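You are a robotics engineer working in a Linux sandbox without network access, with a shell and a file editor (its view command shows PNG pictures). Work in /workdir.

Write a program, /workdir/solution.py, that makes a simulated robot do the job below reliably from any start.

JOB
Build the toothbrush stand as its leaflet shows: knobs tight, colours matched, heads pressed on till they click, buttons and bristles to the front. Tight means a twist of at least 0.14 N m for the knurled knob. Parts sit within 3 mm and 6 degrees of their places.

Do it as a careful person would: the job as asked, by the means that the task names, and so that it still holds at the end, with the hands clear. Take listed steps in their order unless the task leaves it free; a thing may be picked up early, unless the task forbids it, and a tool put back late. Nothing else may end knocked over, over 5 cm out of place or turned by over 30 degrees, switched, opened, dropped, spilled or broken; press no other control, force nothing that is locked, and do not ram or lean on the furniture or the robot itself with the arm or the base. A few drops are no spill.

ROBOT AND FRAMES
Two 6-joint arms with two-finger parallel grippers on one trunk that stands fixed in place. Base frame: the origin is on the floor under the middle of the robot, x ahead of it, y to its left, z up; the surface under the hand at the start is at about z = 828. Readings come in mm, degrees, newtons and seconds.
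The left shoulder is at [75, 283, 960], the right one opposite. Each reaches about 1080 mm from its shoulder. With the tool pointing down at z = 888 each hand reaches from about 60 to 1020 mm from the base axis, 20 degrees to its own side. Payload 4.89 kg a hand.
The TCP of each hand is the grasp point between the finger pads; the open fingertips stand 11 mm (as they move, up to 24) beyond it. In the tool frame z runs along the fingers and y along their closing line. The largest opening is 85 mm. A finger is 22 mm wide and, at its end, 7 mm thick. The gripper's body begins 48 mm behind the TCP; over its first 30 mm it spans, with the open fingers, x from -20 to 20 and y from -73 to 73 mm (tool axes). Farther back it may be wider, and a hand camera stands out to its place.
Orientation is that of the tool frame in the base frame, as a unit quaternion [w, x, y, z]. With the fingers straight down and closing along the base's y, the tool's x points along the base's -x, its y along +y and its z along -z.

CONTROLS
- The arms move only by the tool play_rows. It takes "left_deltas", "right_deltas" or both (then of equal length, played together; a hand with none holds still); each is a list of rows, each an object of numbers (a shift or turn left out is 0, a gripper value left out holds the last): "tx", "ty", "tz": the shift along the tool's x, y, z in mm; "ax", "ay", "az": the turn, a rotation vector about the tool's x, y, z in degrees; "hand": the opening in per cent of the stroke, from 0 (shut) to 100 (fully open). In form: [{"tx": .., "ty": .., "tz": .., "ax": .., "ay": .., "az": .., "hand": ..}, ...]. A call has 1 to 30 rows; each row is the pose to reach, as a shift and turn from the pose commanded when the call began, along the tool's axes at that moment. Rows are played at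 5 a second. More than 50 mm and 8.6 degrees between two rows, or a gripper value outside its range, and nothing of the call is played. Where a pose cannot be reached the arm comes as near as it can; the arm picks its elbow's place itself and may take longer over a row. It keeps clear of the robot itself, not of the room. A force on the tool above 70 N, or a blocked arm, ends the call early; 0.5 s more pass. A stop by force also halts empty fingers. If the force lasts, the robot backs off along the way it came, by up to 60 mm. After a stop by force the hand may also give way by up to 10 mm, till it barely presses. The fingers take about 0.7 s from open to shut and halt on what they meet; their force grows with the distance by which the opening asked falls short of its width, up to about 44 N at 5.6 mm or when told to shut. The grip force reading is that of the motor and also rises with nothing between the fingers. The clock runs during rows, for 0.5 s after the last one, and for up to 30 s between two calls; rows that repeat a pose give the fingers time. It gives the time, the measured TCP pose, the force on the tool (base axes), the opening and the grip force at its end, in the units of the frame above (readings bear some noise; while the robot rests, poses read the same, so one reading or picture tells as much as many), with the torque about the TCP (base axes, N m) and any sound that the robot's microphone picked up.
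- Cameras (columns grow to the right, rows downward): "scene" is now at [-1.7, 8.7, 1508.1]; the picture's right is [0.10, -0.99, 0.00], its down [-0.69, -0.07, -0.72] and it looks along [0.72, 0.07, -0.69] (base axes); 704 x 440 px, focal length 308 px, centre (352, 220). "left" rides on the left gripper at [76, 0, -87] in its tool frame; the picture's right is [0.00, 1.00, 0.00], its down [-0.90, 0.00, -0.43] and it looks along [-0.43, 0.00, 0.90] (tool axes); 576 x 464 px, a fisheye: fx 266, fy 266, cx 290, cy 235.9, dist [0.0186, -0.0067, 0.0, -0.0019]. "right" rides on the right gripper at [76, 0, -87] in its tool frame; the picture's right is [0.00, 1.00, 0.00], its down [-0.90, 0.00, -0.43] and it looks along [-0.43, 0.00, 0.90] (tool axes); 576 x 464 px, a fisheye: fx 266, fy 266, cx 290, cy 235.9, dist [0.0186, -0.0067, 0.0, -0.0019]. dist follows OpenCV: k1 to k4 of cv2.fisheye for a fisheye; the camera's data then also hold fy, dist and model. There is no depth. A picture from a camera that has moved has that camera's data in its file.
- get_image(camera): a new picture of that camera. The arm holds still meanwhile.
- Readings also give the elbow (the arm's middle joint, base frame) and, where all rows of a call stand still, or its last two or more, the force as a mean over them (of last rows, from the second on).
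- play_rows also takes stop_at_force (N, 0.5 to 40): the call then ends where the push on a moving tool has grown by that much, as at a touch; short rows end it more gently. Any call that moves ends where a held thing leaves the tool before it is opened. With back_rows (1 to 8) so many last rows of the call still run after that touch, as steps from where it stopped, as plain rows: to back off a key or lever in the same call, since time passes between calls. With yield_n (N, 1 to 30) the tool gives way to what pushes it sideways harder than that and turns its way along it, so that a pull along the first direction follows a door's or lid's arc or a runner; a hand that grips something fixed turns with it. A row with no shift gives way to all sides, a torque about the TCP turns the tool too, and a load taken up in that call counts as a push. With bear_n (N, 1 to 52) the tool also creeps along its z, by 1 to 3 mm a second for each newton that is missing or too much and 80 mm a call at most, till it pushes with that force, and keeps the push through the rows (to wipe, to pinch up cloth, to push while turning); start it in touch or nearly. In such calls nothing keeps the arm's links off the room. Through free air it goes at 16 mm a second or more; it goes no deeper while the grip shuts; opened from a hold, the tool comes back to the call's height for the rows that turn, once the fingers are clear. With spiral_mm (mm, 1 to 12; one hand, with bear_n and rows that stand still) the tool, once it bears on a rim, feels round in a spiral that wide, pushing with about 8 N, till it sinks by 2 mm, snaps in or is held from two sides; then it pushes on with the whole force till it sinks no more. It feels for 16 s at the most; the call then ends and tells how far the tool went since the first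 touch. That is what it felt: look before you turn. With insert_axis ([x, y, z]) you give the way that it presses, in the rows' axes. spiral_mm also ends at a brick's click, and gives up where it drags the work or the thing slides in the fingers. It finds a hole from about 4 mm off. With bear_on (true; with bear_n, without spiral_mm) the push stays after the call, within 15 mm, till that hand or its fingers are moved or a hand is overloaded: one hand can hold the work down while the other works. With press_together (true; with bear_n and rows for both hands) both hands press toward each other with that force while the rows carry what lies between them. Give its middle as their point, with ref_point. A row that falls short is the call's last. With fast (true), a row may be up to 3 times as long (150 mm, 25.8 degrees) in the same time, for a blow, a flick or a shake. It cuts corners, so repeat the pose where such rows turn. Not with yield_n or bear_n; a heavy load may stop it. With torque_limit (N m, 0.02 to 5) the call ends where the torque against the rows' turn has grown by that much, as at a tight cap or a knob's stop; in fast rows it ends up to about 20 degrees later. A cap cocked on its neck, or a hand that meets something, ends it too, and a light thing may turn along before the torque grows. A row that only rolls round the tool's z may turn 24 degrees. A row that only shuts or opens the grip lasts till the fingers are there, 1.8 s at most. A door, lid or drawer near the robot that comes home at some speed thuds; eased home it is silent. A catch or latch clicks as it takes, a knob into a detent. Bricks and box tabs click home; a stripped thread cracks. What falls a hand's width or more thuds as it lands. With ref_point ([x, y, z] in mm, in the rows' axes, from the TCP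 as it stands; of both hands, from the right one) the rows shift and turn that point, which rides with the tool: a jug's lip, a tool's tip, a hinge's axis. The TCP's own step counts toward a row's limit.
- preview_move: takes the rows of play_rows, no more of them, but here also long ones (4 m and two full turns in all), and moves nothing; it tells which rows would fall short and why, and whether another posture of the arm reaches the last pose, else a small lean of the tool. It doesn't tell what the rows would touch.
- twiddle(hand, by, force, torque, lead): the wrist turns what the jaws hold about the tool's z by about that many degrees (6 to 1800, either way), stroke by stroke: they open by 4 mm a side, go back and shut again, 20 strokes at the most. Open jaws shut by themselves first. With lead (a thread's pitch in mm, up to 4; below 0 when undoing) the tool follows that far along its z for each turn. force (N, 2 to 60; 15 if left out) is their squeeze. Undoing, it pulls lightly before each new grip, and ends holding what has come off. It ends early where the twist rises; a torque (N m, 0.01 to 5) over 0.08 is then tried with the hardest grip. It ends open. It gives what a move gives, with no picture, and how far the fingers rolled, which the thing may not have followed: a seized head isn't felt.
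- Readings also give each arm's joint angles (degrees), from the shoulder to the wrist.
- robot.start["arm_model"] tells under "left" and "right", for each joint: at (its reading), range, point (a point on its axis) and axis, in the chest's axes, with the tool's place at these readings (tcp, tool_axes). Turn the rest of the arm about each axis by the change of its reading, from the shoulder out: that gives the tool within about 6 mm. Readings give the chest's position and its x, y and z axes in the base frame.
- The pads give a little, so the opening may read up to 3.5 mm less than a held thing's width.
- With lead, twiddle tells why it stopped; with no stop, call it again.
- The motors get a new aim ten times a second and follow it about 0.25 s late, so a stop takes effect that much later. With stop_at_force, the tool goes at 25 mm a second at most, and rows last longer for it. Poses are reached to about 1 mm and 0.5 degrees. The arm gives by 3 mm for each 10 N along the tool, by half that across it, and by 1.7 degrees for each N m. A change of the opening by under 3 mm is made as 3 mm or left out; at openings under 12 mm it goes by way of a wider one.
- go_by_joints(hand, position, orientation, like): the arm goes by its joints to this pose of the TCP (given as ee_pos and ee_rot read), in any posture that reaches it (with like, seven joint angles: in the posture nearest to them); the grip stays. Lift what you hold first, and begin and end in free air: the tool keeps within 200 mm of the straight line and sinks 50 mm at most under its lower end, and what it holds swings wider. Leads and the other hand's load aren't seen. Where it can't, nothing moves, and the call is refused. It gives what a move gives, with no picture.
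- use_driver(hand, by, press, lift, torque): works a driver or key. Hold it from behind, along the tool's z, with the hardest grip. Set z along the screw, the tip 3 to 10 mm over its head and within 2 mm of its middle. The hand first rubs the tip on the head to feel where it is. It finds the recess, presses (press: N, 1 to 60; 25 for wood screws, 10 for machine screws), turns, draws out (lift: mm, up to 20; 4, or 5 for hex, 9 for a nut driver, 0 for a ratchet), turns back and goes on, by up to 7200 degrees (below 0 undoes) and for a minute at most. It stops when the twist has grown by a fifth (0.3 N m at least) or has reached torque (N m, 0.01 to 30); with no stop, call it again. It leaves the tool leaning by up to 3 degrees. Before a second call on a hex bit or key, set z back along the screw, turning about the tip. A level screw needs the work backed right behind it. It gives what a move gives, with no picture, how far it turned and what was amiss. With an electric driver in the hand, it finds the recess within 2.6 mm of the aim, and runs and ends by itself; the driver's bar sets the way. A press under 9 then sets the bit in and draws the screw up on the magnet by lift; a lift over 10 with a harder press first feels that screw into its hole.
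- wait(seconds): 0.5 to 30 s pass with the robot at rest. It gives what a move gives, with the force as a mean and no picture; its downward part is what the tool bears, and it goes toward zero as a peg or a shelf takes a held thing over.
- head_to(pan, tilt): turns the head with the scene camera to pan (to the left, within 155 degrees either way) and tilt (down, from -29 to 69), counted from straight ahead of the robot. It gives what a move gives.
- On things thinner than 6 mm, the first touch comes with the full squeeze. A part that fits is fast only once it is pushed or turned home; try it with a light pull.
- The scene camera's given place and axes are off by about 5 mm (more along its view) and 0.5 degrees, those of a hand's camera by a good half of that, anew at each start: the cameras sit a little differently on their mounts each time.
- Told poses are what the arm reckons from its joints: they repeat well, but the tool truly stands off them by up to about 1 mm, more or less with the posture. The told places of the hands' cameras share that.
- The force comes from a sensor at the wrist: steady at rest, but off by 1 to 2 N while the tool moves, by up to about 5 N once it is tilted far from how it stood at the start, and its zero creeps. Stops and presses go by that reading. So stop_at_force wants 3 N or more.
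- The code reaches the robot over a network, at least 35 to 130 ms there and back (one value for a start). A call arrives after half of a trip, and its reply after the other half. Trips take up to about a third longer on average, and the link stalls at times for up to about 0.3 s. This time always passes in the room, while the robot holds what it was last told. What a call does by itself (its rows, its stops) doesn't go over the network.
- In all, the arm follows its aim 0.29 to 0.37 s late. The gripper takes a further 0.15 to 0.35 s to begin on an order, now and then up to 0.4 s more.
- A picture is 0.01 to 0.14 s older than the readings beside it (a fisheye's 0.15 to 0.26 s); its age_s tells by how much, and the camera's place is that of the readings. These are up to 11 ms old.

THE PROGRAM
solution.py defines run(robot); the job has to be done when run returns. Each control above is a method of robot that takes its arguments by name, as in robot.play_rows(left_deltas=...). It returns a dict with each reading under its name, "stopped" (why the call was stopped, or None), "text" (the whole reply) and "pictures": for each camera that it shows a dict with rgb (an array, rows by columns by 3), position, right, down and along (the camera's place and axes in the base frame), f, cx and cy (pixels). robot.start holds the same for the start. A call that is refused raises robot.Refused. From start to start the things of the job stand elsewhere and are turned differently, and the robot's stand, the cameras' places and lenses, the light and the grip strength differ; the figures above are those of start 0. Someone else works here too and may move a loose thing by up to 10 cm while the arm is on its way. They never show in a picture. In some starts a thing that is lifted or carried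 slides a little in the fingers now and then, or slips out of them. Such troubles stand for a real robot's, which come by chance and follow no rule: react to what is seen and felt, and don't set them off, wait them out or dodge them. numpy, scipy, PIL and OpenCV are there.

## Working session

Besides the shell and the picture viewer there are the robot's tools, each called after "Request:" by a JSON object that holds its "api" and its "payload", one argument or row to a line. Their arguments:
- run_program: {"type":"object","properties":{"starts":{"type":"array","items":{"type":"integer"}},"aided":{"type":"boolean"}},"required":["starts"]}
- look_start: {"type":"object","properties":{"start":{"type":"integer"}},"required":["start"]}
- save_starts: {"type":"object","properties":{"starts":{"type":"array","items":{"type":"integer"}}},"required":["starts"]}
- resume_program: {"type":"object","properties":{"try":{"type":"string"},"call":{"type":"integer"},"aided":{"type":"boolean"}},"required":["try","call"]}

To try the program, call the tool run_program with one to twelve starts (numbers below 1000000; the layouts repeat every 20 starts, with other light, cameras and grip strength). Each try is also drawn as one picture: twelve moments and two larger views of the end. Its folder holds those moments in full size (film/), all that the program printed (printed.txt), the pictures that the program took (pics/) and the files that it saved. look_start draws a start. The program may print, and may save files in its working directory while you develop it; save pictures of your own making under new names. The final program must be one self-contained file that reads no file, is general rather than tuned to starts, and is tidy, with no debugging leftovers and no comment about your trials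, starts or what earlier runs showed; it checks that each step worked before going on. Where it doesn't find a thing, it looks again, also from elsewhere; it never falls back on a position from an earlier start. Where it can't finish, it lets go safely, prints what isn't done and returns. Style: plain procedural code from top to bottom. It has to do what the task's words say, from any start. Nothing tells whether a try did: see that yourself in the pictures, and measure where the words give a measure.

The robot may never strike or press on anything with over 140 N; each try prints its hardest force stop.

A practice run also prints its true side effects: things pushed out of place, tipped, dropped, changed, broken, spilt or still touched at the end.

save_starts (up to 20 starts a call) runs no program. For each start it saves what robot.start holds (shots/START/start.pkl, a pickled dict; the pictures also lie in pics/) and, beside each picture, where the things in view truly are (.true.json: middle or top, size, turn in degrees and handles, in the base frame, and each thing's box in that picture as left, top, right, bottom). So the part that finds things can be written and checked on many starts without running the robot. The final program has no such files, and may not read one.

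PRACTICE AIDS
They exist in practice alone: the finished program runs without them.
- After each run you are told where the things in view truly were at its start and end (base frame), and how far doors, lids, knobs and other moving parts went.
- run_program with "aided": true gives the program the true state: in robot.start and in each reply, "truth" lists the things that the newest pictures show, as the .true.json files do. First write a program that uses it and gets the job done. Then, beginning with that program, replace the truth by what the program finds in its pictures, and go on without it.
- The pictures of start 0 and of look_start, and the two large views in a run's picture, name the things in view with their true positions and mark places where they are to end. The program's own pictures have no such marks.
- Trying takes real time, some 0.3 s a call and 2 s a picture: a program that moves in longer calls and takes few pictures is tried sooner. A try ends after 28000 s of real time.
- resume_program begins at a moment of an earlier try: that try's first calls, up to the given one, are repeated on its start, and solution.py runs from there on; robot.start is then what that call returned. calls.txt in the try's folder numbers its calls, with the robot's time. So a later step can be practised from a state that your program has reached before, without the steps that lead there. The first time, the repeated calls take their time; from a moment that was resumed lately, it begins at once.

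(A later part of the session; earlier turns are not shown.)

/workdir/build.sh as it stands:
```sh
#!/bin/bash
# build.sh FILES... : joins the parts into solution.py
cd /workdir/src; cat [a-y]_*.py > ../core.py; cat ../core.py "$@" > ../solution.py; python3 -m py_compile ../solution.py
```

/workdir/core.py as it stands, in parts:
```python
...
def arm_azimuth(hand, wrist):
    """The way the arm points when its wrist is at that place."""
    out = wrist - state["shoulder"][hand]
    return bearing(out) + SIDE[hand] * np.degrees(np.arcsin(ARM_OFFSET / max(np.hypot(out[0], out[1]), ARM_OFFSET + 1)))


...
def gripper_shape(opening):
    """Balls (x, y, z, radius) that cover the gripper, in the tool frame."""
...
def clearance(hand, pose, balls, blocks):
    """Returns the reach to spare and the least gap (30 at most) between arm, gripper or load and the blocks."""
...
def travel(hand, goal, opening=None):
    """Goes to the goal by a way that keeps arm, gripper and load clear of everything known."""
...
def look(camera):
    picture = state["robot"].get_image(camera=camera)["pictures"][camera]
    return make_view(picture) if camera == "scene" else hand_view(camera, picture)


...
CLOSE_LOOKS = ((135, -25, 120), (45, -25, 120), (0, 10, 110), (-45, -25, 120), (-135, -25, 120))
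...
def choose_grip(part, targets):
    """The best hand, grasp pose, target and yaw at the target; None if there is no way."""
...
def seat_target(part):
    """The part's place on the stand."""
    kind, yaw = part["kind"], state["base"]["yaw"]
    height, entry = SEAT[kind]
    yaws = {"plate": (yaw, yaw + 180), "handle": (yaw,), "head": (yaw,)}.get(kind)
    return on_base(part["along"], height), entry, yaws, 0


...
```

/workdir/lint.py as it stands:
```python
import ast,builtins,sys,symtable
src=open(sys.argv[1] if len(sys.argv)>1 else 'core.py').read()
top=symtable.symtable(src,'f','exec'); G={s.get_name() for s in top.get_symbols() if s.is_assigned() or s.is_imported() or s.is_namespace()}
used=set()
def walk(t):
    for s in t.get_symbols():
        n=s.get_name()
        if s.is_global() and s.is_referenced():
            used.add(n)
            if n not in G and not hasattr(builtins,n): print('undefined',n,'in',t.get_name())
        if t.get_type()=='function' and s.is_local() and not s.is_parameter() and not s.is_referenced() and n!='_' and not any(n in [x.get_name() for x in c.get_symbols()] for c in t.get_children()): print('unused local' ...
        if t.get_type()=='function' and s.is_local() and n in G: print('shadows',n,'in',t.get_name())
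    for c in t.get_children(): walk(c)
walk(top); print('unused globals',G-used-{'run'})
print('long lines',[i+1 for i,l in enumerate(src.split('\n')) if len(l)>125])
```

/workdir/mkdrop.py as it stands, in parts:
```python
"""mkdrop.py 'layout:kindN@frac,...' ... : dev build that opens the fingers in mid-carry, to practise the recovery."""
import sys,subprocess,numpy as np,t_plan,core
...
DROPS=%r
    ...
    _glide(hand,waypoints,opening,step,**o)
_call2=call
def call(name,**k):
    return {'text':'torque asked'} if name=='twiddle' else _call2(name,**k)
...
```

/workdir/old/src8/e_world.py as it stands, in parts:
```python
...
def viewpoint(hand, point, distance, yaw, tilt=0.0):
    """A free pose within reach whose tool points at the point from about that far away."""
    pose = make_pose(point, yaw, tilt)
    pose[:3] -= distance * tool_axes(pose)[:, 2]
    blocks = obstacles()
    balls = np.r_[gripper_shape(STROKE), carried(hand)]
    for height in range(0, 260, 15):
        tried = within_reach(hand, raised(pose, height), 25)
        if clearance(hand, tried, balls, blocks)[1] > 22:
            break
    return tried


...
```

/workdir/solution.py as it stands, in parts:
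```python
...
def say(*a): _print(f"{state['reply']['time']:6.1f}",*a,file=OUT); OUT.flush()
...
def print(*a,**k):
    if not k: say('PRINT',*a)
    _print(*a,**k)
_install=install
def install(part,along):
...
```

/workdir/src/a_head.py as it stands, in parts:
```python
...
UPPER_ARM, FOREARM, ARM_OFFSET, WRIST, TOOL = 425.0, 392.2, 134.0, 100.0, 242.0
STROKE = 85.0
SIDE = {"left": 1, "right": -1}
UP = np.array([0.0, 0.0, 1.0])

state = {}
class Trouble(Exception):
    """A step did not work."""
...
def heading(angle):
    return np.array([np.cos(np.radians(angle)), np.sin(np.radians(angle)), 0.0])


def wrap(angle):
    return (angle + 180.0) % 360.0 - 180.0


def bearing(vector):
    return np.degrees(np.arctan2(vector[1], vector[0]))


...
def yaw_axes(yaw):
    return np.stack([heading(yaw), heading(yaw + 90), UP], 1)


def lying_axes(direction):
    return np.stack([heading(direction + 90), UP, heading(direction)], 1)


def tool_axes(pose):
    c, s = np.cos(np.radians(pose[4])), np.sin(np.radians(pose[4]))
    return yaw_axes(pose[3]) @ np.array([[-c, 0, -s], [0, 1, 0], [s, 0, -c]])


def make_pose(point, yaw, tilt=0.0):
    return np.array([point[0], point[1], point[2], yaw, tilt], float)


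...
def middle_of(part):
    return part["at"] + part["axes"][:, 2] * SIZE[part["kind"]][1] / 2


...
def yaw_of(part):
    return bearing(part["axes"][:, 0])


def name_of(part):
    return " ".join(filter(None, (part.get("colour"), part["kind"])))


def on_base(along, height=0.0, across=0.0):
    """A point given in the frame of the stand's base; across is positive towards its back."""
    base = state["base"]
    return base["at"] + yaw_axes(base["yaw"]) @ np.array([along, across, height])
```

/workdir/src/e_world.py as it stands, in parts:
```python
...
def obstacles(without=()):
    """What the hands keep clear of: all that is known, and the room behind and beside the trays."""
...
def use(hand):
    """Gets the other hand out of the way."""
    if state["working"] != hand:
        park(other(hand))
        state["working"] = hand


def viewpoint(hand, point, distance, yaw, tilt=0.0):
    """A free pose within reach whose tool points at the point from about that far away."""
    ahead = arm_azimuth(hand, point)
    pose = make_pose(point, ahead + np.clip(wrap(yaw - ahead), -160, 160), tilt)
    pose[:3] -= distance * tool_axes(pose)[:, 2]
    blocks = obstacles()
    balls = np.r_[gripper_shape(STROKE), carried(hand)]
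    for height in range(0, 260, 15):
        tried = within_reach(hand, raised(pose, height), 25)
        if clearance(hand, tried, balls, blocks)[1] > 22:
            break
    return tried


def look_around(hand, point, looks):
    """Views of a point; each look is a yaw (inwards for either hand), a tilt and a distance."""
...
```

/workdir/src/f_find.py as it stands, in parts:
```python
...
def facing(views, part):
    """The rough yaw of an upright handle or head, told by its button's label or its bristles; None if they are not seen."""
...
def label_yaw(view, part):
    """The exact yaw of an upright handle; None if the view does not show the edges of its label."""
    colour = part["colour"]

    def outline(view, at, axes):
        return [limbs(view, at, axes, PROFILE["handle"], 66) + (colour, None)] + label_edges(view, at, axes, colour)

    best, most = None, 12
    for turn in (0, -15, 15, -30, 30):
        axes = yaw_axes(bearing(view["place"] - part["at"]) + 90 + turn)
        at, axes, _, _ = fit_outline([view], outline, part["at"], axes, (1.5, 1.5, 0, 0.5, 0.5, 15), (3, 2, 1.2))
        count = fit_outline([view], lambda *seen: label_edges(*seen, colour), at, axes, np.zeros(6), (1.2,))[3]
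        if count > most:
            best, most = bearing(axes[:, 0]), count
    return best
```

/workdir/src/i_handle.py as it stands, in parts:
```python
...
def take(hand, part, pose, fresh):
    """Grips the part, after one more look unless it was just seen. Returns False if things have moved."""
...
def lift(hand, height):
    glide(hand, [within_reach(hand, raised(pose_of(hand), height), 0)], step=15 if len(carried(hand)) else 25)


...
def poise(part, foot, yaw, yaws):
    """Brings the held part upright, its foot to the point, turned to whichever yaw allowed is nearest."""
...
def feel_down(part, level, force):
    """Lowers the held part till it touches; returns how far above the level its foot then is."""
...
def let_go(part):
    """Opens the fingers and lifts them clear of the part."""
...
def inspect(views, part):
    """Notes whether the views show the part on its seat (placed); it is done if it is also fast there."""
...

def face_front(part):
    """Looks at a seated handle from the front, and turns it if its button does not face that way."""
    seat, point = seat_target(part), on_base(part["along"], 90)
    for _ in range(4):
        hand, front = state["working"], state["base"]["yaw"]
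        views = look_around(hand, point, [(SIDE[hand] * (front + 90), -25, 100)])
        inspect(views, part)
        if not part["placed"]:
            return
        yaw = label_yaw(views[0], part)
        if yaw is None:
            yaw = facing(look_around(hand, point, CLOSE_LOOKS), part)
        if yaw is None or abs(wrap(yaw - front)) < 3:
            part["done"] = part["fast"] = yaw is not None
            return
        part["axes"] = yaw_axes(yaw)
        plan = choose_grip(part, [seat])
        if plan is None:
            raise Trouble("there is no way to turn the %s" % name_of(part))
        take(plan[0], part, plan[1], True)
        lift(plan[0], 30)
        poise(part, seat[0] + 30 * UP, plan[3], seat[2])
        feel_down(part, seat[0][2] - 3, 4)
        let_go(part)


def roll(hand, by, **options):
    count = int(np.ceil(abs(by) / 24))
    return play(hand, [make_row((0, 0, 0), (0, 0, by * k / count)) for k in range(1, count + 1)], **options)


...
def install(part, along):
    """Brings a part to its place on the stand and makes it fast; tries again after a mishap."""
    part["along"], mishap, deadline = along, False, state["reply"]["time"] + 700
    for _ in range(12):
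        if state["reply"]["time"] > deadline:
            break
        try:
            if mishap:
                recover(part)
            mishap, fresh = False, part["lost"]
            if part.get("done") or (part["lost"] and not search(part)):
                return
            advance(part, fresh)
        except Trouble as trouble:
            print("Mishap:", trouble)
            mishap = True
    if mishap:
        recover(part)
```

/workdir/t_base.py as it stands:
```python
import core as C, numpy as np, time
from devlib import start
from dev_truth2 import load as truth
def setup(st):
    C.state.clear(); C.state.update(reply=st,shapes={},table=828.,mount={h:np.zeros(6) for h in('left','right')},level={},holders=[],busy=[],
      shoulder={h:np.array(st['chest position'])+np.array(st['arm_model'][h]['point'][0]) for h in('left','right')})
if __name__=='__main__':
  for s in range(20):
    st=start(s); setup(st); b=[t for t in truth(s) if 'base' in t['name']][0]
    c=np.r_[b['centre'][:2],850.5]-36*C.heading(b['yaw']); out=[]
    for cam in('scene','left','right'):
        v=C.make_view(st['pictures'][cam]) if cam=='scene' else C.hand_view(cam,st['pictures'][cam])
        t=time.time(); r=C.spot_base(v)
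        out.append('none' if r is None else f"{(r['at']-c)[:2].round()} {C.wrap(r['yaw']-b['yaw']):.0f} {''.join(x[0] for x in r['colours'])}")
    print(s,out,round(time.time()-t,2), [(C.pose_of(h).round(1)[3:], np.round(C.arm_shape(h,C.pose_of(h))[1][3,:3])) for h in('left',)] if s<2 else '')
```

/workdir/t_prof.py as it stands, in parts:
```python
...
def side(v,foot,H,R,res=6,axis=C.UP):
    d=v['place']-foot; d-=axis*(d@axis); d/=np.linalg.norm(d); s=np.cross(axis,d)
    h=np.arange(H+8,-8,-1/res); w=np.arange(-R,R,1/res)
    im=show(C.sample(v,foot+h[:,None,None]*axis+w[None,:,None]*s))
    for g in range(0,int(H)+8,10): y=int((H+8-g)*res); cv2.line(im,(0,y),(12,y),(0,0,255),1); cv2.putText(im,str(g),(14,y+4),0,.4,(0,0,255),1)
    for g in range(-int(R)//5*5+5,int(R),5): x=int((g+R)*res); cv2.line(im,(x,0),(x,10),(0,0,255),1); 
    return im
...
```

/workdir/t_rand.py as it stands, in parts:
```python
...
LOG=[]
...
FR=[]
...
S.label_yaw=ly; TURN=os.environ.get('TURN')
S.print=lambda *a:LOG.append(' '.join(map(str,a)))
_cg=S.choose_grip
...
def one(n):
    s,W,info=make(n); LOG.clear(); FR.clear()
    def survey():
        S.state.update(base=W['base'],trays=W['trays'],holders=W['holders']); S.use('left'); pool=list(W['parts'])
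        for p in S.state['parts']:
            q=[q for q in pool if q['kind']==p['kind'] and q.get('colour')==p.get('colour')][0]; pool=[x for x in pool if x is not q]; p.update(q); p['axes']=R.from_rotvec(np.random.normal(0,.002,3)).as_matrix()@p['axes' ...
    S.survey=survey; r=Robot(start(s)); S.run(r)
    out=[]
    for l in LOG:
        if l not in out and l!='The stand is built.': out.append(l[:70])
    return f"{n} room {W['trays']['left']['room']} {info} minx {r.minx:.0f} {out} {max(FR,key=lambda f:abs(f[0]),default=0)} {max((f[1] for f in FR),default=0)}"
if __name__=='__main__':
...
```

```bash
cd /workdir && python3 - <<'EOF'
def sub(f,a,b):
    s=open(f).read(); assert s.count(a)==1,(f,a,s.count(a)); open(f,'w').write(s.replace(a,b))
sub('src/e_world.py','''    ahead = arm_azimuth(hand, point)
    pose = make_pose(point, ahead + np.clip(wrap(yaw - ahead), -160, 160), tilt)
''','''    pose = make_pose(point, yaw, tilt)
''')
sub('src/f_find.py','axes = yaw_axes(bearing(view["place"] - part["at"]) + 90 + turn)','axes = yaw_axes(yaw_of(part) + turn)')
sub('src/a_head.py','STROKE = 85.0\n','STROKE = 85.0\nCAMERA = np.array([76.0, 0.0, -87.0])\n')
s=open('src/i_handle.py').read()
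i=s.index('def face_front'); j=s.index('def roll(')
s=s[:i]+'''def front_view(part):
    """A view of a seated handle from as near its front as a hand can get."""
    point, front = on_base(part["along"], 85), state["base"]["yaw"] - 90
    blocks, balls = obstacles(), gripper_shape(STROKE)
    sides = sorted(itertools.product(range(-60, 61, 15), SIDE), key=lambda side: abs(side[0]) + 35 * (side[1] != state["working"]))
    for (aside, hand), (rise, tilt) in itertools.product(sides, ((45, -25), (58, -15), (45, 0), (60, 15))):
        ahead = arm_azimuth(hand, point)
        camera = point + 200 * lying_axes(front + aside)[:, [2, 1]] @ heading(rise)[:2]
        pose = make_pose(camera, ahead + wrap(front + aside + 180 - ahead), tilt)
        pose[:3] -= tool_axes(pose) @ CAMERA
        if min(np.subtract(clearance(hand, pose, balls, blocks), (8, 14))) > 0:
            use(hand)
            travel(hand, pose, STROKE)
            break
    return look(state["working"])


def turn_handle(part):
    """Lifts a seated handle a little, turns it to the front, or else halfway, and sets it down again."""
    foot, entry, (front,), _ = seat_target(part)
    for goal in (front, front + wrap(yaw_of(part) - front) / 2):
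        plan = choose_grip(part, [(foot, entry, (goal,), 0)])
        if plan:
            hand, pose, _, yaw = plan
            take(hand, part, pose, True)
            lift(hand, 30)
            poise(part, foot + 30 * UP, yaw, (goal,))
            feel_down(part, foot[2] - 3, 4)
            let_go(part)
            return
    raise Trouble("there is no way to turn the %s" % name_of(part))


def face_front(part):
    """Checks that a handle is on its seat, and turns it till its button faces the front."""
    for _ in range(4):
        view = front_view(part)
        inspect([view], part)
        if not part["placed"]:
            return
        yaw, within = label_yaw(view, part), 3.5
        if yaw is None:
            yaw, within = facing(look_around(state["working"], middle_of(part), CLOSE_LOOKS), part), 10
        if yaw is None:
            print("The button of the %s is not to be seen." % name_of(part))
        if yaw is None or abs(wrap(yaw - state["base"]["yaw"])) < within:
            part["done"] = part["fast"] = True
            return
        part["axes"] = yaw_axes(yaw)
        turn_handle(part)


'''+s[j:]
s=s.replace('''        camera = point + 200 * lying_axes(front + aside)[:, [2, 1]] @ heading(rise)[:2]
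''','''        camera = point + 200 * (np.cos(np.radians(rise)) * heading(front + aside) + np.sin(np.radians(rise)) * UP)
''').replace('''    sides = sorted(itertools.product(range(-60, 61, 15), SIDE), key=lambda side: abs(side[0]) + 35 * (side[1] != state["working"]))
''','''    sides = sorted(itertools.product(range(-60, 61, 15), SIDE),
                   key=lambda side: abs(side[0]) + 35 * (side[1] != state["working"]))
''')
open('src/i_handle.py','w').write(s)
s=open('t_rand.py').read()
s=s.replace("{max(FR,key=lambda f:abs(f[0]),default=0)} {max((f[1] for f in FR),default=0)}","{[f[:2] for f in FR if f[:2]!=(0,45)]}")
open('t_rand.py','w').write(s)
EOF
./build.sh dev.txt; python3 lint.py | tail -1; time TURN=1 python3 t_rand.py 5 6 17 18 4 0
```

```text
long lines []
5 room 165 [] minx -59 [] [(15, 45), (15, 45), (0, 60), (15, 45), (0, 60), (0, 60)]
6 room 153 [] minx -88 [] [(0, 58), (0, 58)]
17 room 165 [] minx -87 [] [(15, 58), (15, 58), (0, 58), (0, 58), (0, 58), (0, 58), (0, 58), (0, 58)]
18 room 185 [] minx -70 ['rest head'] [(-15, 58), (-15, 58), (-15, 58), (-15, 58), (-15, 58), (-15, 58)]
4 room 165 [] minx -87 [] []
0 room 185 [] minx -91 [] []
real	0m37.956s
user	1m11.852s
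sys	0m0.149s
```

```bash
cd /workdir && python3 - <<'EOF'
def sub(f,a,b):
    s=open(f).read(); assert s.count(a)==1,(f,a,s.count(a)); open(f,'w').write(s.replace(a,b))
sub('src/j_main.py','''        except Trouble as trouble:
            print("Stopped:", trouble)''','''        except Exception as trouble:  # whatever went wrong, the hands are to be left empty and clear
            print("Stopped:", trouble)''')
sub('src/i_handle.py','''        except Trouble as trouble:
            print("Mishap:", trouble)''','''        except Exception as trouble:
            print("Mishap:", trouble)''')
s=open('src/dev.txt').read()
s=s.replace("    if not k: say('PRINT',*a)\n","    if not k: say('PRINT',*a)\n    if isinstance(a[-1],Exception) and not isinstance(a[-1],Trouble): say('BUG',''.join(__import__('traceback').format_exception(a[-1])))\n")
open('src/dev.txt','w').write(s)
s=open('mkdrop.py').read()
s=s.replace("_call2=call\n","""_fbr=face_by_row
def face_by_row(parts):
    _fbr(parts); b=state['base']; drops=DROPS[min(DROPS,key=lambda k:np.linalg.norm(np.subtract(k,(*b['at'][:2],b['yaw']))))]
    for p in parts:
        if p['kind']=='handle' and 'axes' in p: p['axes']=yaw_axes(drops.get(p['colour'],0))@p['axes']
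_call2=call
""")
open('mkdrop.py','w').write(s)
s=open('t_rand.py').read()
s=s.replace("S.print=lambda *a:LOG.append(' '.join(map(str,a)))","S.print=lambda *a:LOG.append(' '.join(x if isinstance(x,str) else repr(x) for x in a))")
open('t_rand.py','w').write(s)
EOF
./build.sh dev.txt; (for a in "15 0.08" "18 0.15"; do python3 t_mock.py $a 2>&1 | tail -2 | cut -c1-200; grep -A12 BUG /tmp/mock/out.txt | head -20; done); rm -f out.txt
python3 mkdrop.py '15:head1@0.3,pink@6,green@-120' '16:head2@0.6,blue@-25,knob1@0.3' '19:head3@0.85,orange@170' '18:head1@0.5,green@-8,pink@60'; grep -n "^DROPS" solution.py
```

```text
Mishap: the pink head is not seen to be home
The stand is built.
Mishap: the right hand was stopped: held thing left
The stand is built.
2032:DROPS={(677, 64, -87): {'head1': 0.3, 'pink': 6.0, 'green': -120.0}, (739, 58, -87): {'head2': 0.6, 'blue': -25.0, 'knob1': 0.3}, (755, 122, -89): {'head3': 0.85, 'orange': 170.0}, (735, -58, 100): {'head1': 0.5, 'green': -8.0, 'pink': 60.0}}
/workdir/mkdrop.py:35: SyntaxWarning: invalid escape sequence '\*'
  subprocess.run('./build.sh dev.txt z_drop.py && sed -i "s/turned + sweep < 5.3 \* 360/turned < 300/" solution.py',shell=True)
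```

Request:
{"api": "run_program", "payload": {
  "starts": [95,96,99,98],
  "aided": true
}}

```text
start 95: the program ran to its end; ended at 716 s after 350 calls; force stops 0; side effects: none; picture: runs/023_start95/film.png
truly, at the start (base frame, mm): toothbrush stand base middle [679.0, 28.0, 876.0], turned -87.0 degrees; spacer tube middle [569.0, 345.0, 859.0], turned 95.0 degrees; spacer tube middle [586.0, 459.0, 859.0], turned 166.0 degrees; bamboo rack plate middle [717.0, 344.0, 850.0], turned -94.0 degrees; rinsing beaker middle [646.0, 277.0, 874.0], turned -94.0 degrees; blue brush handle middle [714.0, -321.0, 907.0], turned -90.0 degrees; pink brush handle middle [714.0, -197.0, 907.0], turned -90.0 degrees; green brush handle middle [714.0, -383.0, 907.0], turned -90.0 degrees; orange brush handle middle [714.0, -259.0, 907.0], turned -90.0 degrees; knurled knob middle [599.0, 383.0, 841.0], turned -94.0 degrees; knurled knob middle [654.0, 379.0, 841.0], turned -94.0 degrees; blue brush head middle [617.0, -259.0, 866.0], turned -90.0 degrees; pink brush head middle [617.0, -383.0, 866.0], turned -90.0 degrees; green brush head middle [617.0, -197.0, 866.0], turned -90.0 degrees; orange brush head middle [617.0, -321.0, 866.0], turned -90.0 degrees; stand parts tray middle [652.0, 349.0, 837.0], turned -94.0 degrees
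truly, at the end (base frame, mm): toothbrush stand base middle [679.0, 28.0, 876.0], turned -87.0 degrees; spacer tube middle [683.0, -42.0, 877.0], turned 92.0 degrees; spacer tube middle [672.0, 169.0, 877.0], turned 166.0 degrees; bamboo rack plate middle [677.0, 63.0, 909.0], turned -87.0 degrees; rinsing beaker middle [685.0, -95.0, 892.0], turned -50.0 degrees; blue brush handle middle [674.0, 131.0, 925.0], turned -87.0 degrees; pink brush handle middle [676.0, 87.0, 925.0], turned -87.0 degrees; green brush handle middle [678.0, 41.0, 925.0], turned -87.0 degrees; orange brush handle middle [680.0, -4.0, 925.0], turned -90.0 degrees; knurled knob middle [683.0, -42.0, 927.0], turned -46.0 degrees; knurled knob middle [671.0, 170.0, 927.0], turned -45.0 degrees; blue brush head middle [672.0, 131.0, 1014.0], turned -86.0 degrees; pink brush head middle [674.0, 87.0, 1014.0], turned -87.0 degrees; green brush head middle [676.0, 41.0, 1014.0], turned -87.0 degrees; orange brush head middle [679.0, -4.0, 1014.0], turned -87.0 degrees; stand parts tray middle [652.0, 349.0, 837.0], turned -94.0 degrees
truly, parts that move: battery tester test button slides from 0 (shut) to 3 (open) mm: -0 at the start, -0 to -0 on the way, -0 at the end
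Mishap: the right hand was stopped: stopped in row 6 (right hand): the held thing left the tool; the commanded pose is now the measured one
Mishap: dev drop
The stand is built.

start 96: the program ran to its end; ended at 831 s after 404 calls; force stops 0; side effects: none; picture: runs/023_start96/film.png
truly, at the start (base frame, mm): toothbrush stand base middle [741.0, 22.0, 876.0], turned -87.0 degrees; spacer tube middle [691.0, 348.0, 859.0], turned -90.0 degrees; spacer tube middle [658.0, 464.0, 859.0], turned 14.0 degrees; bamboo rack plate middle [744.0, 352.0, 850.0], turned -92.0 degrees; rinsing beaker middle [647.0, 291.0, 874.0], turned -92.0 degrees; blue brush handle middle [714.0, -321.0, 907.0], turned -90.0 degrees; pink brush handle middle [714.0, -197.0, 907.0], turned -90.0 degrees; green brush handle middle [714.0, -383.0, 907.0], turned -90.0 degrees; orange brush handle middle [714.0, -259.0, 907.0], turned -90.0 degrees; knurled knob middle [625.0, 386.0, 841.0], turned -92.0 degrees; knurled knob middle [680.0, 384.0, 841.0], turned -92.0 degrees; blue brush head middle [617.0, -259.0, 866.0], turned -90.0 degrees; pink brush head middle [617.0, -383.0, 866.0], turned -90.0 degrees; green brush head middle [617.0, -197.0, 866.0], turned -90.0 degrees; orange brush head middle [617.0, -321.0, 866.0], turned -90.0 degrees; stand parts tray middle [679.0, 354.0, 837.0], turned -92.0 degrees
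truly, at the end (base frame, mm): toothbrush stand base middle [741.0, 22.0, 876.0], turned -87.0 degrees; spacer tube middle [745.0, -48.0, 877.0], turned -91.0 degrees; spacer tube middle [733.0, 164.0, 877.0], turned 13.0 degrees; bamboo rack plate middle [739.0, 58.0, 909.0], turned -87.0 degrees; rinsing beaker middle [748.0, -101.0, 892.0], turned -48.0 degrees; blue brush handle middle [735.0, 124.0, 925.0], turned -86.0 degrees; pink brush handle middle [737.0, 81.0, 925.0], turned -87.0 degrees; green brush handle middle [740.0, 36.0, 925.0], turned -90.0 degrees; orange brush handle middle [742.0, -9.0, 925.0], turned -87.0 degrees; knurled knob middle [745.0, -48.0, 927.0], turned -46.0 degrees; knurled knob middle [733.0, 164.0, 927.0], turned -28.0 degrees; blue brush head middle [733.0, 124.0, 1014.0], turned -87.0 degrees; pink brush head middle [735.0, 81.0, 1014.0], turned -88.0 degrees; green brush head middle [738.0, 36.0, 1014.0], turned -87.0 degrees; orange brush head middle [740.0, -9.0, 1014.0], turned -87.0 degrees; stand parts tray middle [679.0, 354.0, 837.0], turned -92.0 degrees
Mishap: dev drop
Mishap: dev drop
The stand is built.

start 99: the program ran to its end; ended at 1186 s after 580 calls; force stops 0; side effects: none; picture: runs/023_start99/film.png
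truly, at the start (base frame, mm): toothbrush stand base middle [756.0, 86.0, 876.0], turned -89.0 degrees; spacer tube middle [653.0, 287.0, 859.0], turned -26.0 degrees; spacer tube middle [646.0, 400.0, 859.0], turned 180.0 degrees; bamboo rack plate middle [784.0, 415.0, 850.0], turned -86.0 degrees; rinsing beaker middle [714.0, 376.0, 874.0], turned 91.0 degrees; blue brush handle middle [761.0, -280.0, 907.0], turned -93.0 degrees; pink brush handle middle [768.0, -156.0, 907.0], turned -93.0 degrees; green brush handle middle [758.0, -342.0, 907.0], turned -93.0 degrees; orange brush handle middle [764.0, -218.0, 907.0], turned -93.0 degrees; knurled knob middle [662.0, 436.0, 841.0], turned -86.0 degrees; knurled knob middle [717.0, 440.0, 841.0], turned -86.0 degrees; blue brush head middle [668.0, -213.0, 866.0], turned -93.0 degrees; pink brush head middle [661.0, -337.0, 866.0], turned -93.0 degrees; green brush head middle [671.0, -151.0, 866.0], turned -93.0 degrees; orange brush head middle [664.0, -275.0, 866.0], turned -93.0 degrees; toothbrush tray middle [713.0, -246.0, 841.0], turned -93.0 degrees
truly, at the end (base frame, mm): toothbrush stand base middle [756.0, 86.0, 876.0], turned -88.0 degrees; spacer tube middle [752.0, 228.0, 877.0], turned -26.0 degrees; spacer tube middle [758.0, 16.0, 877.0], turned -180.0 degrees; bamboo rack plate middle [754.0, 121.0, 909.0], turned -88.0 degrees; rinsing beaker middle [760.0, -37.0, 892.0], turned 136.0 degrees; blue brush handle middle [752.0, 189.0, 925.0], turned -88.0 degrees; pink brush handle middle [754.0, 144.0, 925.0], turned -88.0 degrees; green brush handle middle [755.0, 99.0, 925.0], turned -89.0 degrees; orange brush handle middle [757.0, 54.0, 925.0], turned 102.0 degrees; knurled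 knob middle [757.0, 16.0, 927.0], turned -38.0 degrees; knurled knob middle [752.0, 228.0, 927.0], turned -67.0 degrees; blue brush head middle [751.0, 189.0, 1015.0], turned -88.0 degrees; pink brush head middle [752.0, 144.0, 1014.0], turned -88.0 degrees; green brush head middle [753.0, 99.0, 1014.0], turned -85.0 degrees; orange brush head middle [755.0, 54.0, 1014.0], turned -88.0 degrees
Mishap: the knob is not where it was
The button of the orange handle is not to be seen.
Mishap: dev drop
The stand is built.

start 98: the program ran to its end; ended at 787 s after 377 calls; force stops 0; side effects: none; picture: runs/023_start98/film.png
truly, at the start (base frame, mm): toothbrush stand base middle [729.0, -23.0, 876.0], turned 100.0 degrees; spacer tube middle [639.0, 404.0, 859.0], turned -44.0 degrees; spacer tube middle [681.0, 366.0, 859.0], turned 43.0 degrees; bamboo rack plate middle [730.0, 296.0, 850.0], turned -95.0 degrees; rinsing beaker middle [617.0, 245.0, 874.0], turned -50.0 degrees; blue brush handle middle [710.0, -376.0, 907.0], turned -93.0 degrees; pink brush handle middle [717.0, -252.0, 907.0], turned -93.0 degrees; green brush handle middle [706.0, -438.0, 907.0], turned -93.0 degrees; orange brush handle middle [713.0, -314.0, 907.0], turned -93.0 degrees; knurled knob middle [613.0, 336.0, 841.0], turned -95.0 degrees; knurled knob middle [668.0, 332.0, 841.0], turned -95.0 degrees; blue brush head middle [616.0, -308.0, 866.0], turned -93.0 degrees; pink brush head middle [609.0, -432.0, 866.0], turned -93.0 degrees; green brush head middle [620.0, -246.0, 866.0], turned -93.0 degrees; orange brush head middle [613.0, -370.0, 866.0], turned -93.0 degrees; toothbrush tray middle [662.0, -342.0, 841.0], turned -93.0 degrees
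truly, at the end (base frame, mm): toothbrush stand base middle [729.0, -23.0, 876.0], turned 101.0 degrees; spacer tube middle [755.0, -162.0, 877.0], turned -88.0 degrees; spacer tube middle [716.0, 45.0, 877.0], turned 44.0 degrees; bamboo rack plate middle [736.0, -58.0, 909.0], turned -79.0 degrees; rinsing beaker middle [706.0, 97.0, 892.0], turned -81.0 degrees; blue brush handle middle [748.0, -124.0, 925.0], turned 101.0 degrees; pink brush handle middle [740.0, -80.0, 925.0], turned 106.0 degrees; green brush handle middle [731.0, -36.0, 925.0], turned 109.0 degrees; orange brush handle middle [723.0, 9.0, 925.0], turned 101.0 degrees; knurled knob middle [755.0, -163.0, 927.0], turned -47.0 degrees; knurled knob middle [716.0, 46.0, 927.0], turned -45.0 degrees; blue brush head middle [750.0, -124.0, 1014.0], turned 101.0 degrees; pink brush head middle [742.0, -80.0, 1014.0], turned 101.0 degrees; green brush head middle [733.0, -36.0, 1014.0], turned 101.0 degrees; orange brush head middle [725.0, 9.0, 1014.0], turned 101.0 degrees; toothbrush tray middle [662.0, -342.0, 841.0], turned -93.0 degrees
The button of the orange handle is not to be seen.
The button of the green handle is not to be seen.
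The button of the pink handle is not to be seen.
Mishap: dev drop
The stand is built.
```

```bash
cd /workdir && ./build.sh dev.txt && for s in 95 96 99 98; do echo == $s; grep -E "INSTALL .*handle|label|facing|PRINT|BUG|END" runs/023_start$s/out.txt | cut -c1-120; done
```

```text
== 95
 233.4 INSTALL blue handle -67.5 cpu 14
 251.1 PRINT Mishap: the right hand was stopped: stopped in row 6 (right hand): the held thing left the tool; the comman
 288.8  facing -90.99490308433985 err [-0.8, 0.1, -0.3] yaw 0.0 lean 0.0/0
 322.6  label 0.2 err [-0.0, -0.2, 0.2] yaw 0.3 lean 0.0/0 v48
 322.6 INSTALL pink handle -22.5 cpu 18
 352.2  label -6.2 err [0.0, -0.9, 0.2] yaw 0.1 lean 0.0/0 v51
 375.0  label -0.2 err [-1.0, -0.8, 0.2] yaw 0.1 lean 0.0/0 v52
 375.0 INSTALL green handle 22.5 cpu 19
 408.3  label None err [-0.8, 0.1, 0.2] yaw -33.0 lean 0.0/0 v55
 428.9  facing 28.363690471925224 err [-0.8, 0.1, 0.2] yaw -4.6 lean 0.0/0
 455.4  label 5.4 err [-0.8, 0.1, 0.2] yaw 0.7 lean 0.0/0 v61
 479.8  label -0.5 err [-0.8, 0.1, 0.2] yaw -0.2 lean 0.0/0 v62
 479.8 INSTALL orange handle 67.5 cpu 22
 511.2  label -2.2 err [-0.3, -0.1, 0.2] yaw 0.8 lean 0.0/0 v65
 526.7 PRINT Mishap: dev drop
 563.5  facing -92.43301542028871 err [1.4, -0.1, -0.3] yaw -1.4 lean 0.0/0
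 715.8 PRINT The stand is built.
 715.8 END
== 96
 178.0 PRINT Mishap: dev drop
 290.6 INSTALL blue handle -67.5 cpu 16
 323.7  label 24.1 err [0.3, 1.1, 0.9] yaw -0.9 lean 0.0/0 v48
 350.4  label 1.2 err [1.4, 1.1, 0.9] yaw 0.2 lean 0.0/0 v49
 350.4 INSTALL pink handle -22.5 cpu 18
 385.2  label -0.9 err [0.9, 0.3, 0.9] yaw -0.8 lean 0.0/0 v52
 385.2 INSTALL green handle 22.5 cpu 19
 419.2  label -3.2 err [0.3, -0.0, 0.9] yaw -0.2 lean 0.0/0 v55
 419.2 INSTALL orange handle 67.5 cpu 21
 449.4  label -0.5 err [0.6, -0.0, 0.9] yaw -0.6 lean 0.0/0 v58
 494.5 PRINT Mishap: dev drop
 704.6  facing -69.16400059068428 err [2.4, 1.3, 0.4] yaw 5.8 lean 0.0/0
 830.8 PRINT The stand is built.
 830.8 END
== 99
 174.8 PRINT Mishap: the knob is not where it was
 294.4 INSTALL blue handle -67.5 cpu 18
 335.8  label 0.6 err [1.0, 0.5, -0.4] yaw 0.5 lean 0.0/0 v49
 335.8 INSTALL pink handle -22.5 cpu 20
 366.4  label 0.4 err [0.7, 0.8, -0.4] yaw 0.3 lean 0.0/0 v52
 366.4 INSTALL green handle 22.5 cpu 21
 403.9  label 0.3 err [0.4, 0.5, -0.4] yaw 0.2 lean 0.0/0 v55
 403.9 INSTALL orange handle 67.5 cpu 23
 439.9  label None err [0.6, 0.1, -0.4] yaw -102.0 lean 0.0/0 v58
 459.7  facing None err [0.6, 0.1, -0.4] yaw -102.0 lean 0.0/0
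 459.7 PRINT The button of the orange handle is not to be seen.
 572.9 PRINT Mishap: dev drop
1080.6  facing -35.9068127477932 err [1.8, 2.2, -0.9] yaw -4.9 lean 0.0/0
1185.6 PRINT The stand is built.
1185.6 END
== 98
 245.9 INSTALL orange handle 67.5 cpu 15
 286.2  label None err [-0.4, -1.8, 0.2] yaw -101.0 lean 0.0/0 v41
 311.3  facing None err [-0.4, -1.8, 0.2] yaw -101.0 lean 0.0/0
 311.3 PRINT The button of the orange handle is not to be seen.
 311.3 INSTALL green handle 22.5 cpu 18
 350.7  label None err [-0.9, -0.9, 0.2] yaw -109.0 lean 0.0/0 v49
 375.1  facing None err [-0.9, -0.9, 0.2] yaw -109.0 lean 0.0/0
 375.1 PRINT The button of the green handle is not to be seen.
 375.1 INSTALL pink handle -22.5 cpu 20
 410.1  label None err [-0.4, -0.2, 0.2] yaw -41.0 lean 0.0/0 v57
 434.9  facing 35.777412887157766 err [-0.4, -0.2, 0.2] yaw -5.2 lean 0.0/0
 472.2  label None err [0.6, -1.1, 0.2] yaw -106.0 lean 0.0/0 v63
 497.4  facing None err [0.6, -1.1, 0.2] yaw -106.0 lean 0.0/0
 497.4 PRINT The button of the pink handle is not to be seen.
 497.4 INSTALL blue handle -67.5 cpu 25
 534.7  label 0.9 err [0.3, -1.5, 0.2] yaw 1.1 lean 0.0/0 v71
 555.0 PRINT Mishap: dev drop
 593.2  facing 0.11908301908670182 err [-0.4, 1.3, -0.3] yaw 0.1 lean 0.0/0
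 787.1 PRINT The stand is built.
 787.1 END
```

```bash
cd /workdir && python3 t_n.py 023_start98 41 42 43 44 45 46 49 71 && cp v/a.png v/b.png && python3 t_n.py 023_start99 58 59 60 61 62 63; sed -n '/INSTALL blue handle/,/INSTALL pink handle/p' runs/023_start95/out.txt | cut -c1-170
```

```text
 233.4 INSTALL blue handle -67.5 cpu 14
 233.4  plan ('right', [713.0, -321.0, 940.0, -30.0, 0.0], -27, [673.0, 131.0, 850.0], 0)
 240.8  find blue handle True [713.7, -321.2, 831.7] err [-0.3, -0.2, -0.3] yaw 0.0 lean 0.0/0 0.71(54) 0.24(18) v38
 247.0  took True [713.4, -321.5, 939.4, -30.3, 0.2] F=[-0.1, -0.3, 1.2] op=25.6
 251.1     > play_rows ['stopped in row 6 (right hand): the held thing left the tool; the commanded pose is now the measured one']
 251.1   ! travel the right hand was stopped: stopped in row 6 (right hand): the held thing left the tool; the commanded pose is now the measured one 
 251.1 PRINT Mishap: the right hand was stopped: stopped in row 6 (right hand): the held thing left the tool; the commanded pose is now the measured one
 251.1 RECOVER [713.5, -320.5, 1109.3, -30.3, -0.2] F=[-0.3, 0.0, 0.1] op=0.0
 266.9  find blue handle True [713.2, -320.7, 831.7] err [-0.8, 0.3, -0.3] yaw 1.0 lean 0.0/0 0.67(152) 0.67(152) 0.67(152) 0.21(48) 0.11(25) 0.26(60) v41
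 288.8  find blue handle True [713.2, -320.9, 831.7] err [-0.8, 0.1, -0.3] yaw 1.0 lean 0.0/0 0.64(243) 0.64(243) 0.40(151) 0.12(45) 0.20(75) 0.12(47) v46
 288.8  facing -90.99490308433985 err [-0.8, 0.1, -0.3] yaw 0.0 lean 0.0/0
 288.8  examined True err [-0.8, 0.1, -0.3] yaw 0.0 lean 0.0/0 [0.0, 0.0, 1.0]
 288.8  plan ('right', [713.0, -321.0, 940.0, 44.0, 0.0], 48, [673.0, 131.0, 850.0], 0)
 299.8  took True [713.0, -321.0, 939.8, 44.2, 0.1] F=[0.0, 0.6, 1.3] op=26.0
 308.1  stand True [676.6, 63.4, 850.2] -86.93 0.73(138)
 308.1  grip [-1.2, -0.1, 109.1] err [-0.2, 0.8, -2.0] yaw 0.1 lean 0.5/0 0.48(40) 0.44(37) 0.20(17) 0.16(15) 0.15(14) 0.45(39) v47
 312.0  poise miss [-0.1, -0.4, -0.5] [671.3, 130.7, 1025.7, 48.3, -0.2] F=[-0.2, -0.3, -0.6] op=26.0
 315.8  down 4 N left 1.6 [671.0, 131.0, 957.8, 48.3, -0.3] F=[-0.1, 0.4, 2.5] op=26.0
 322.6  inspect blue handle True False [-0.0, 0.1, 0.0] err [-0.1, 0.2, 0.2] yaw 0.1 lean 0.3/0 z -1.0 0.89(68) v48
 322.6  label 0.2 err [-0.0, -0.2, 0.2] yaw 0.3 lean 0.0/0 v48
 322.6 INSTALL pink handle -22.5 cpu 18
```

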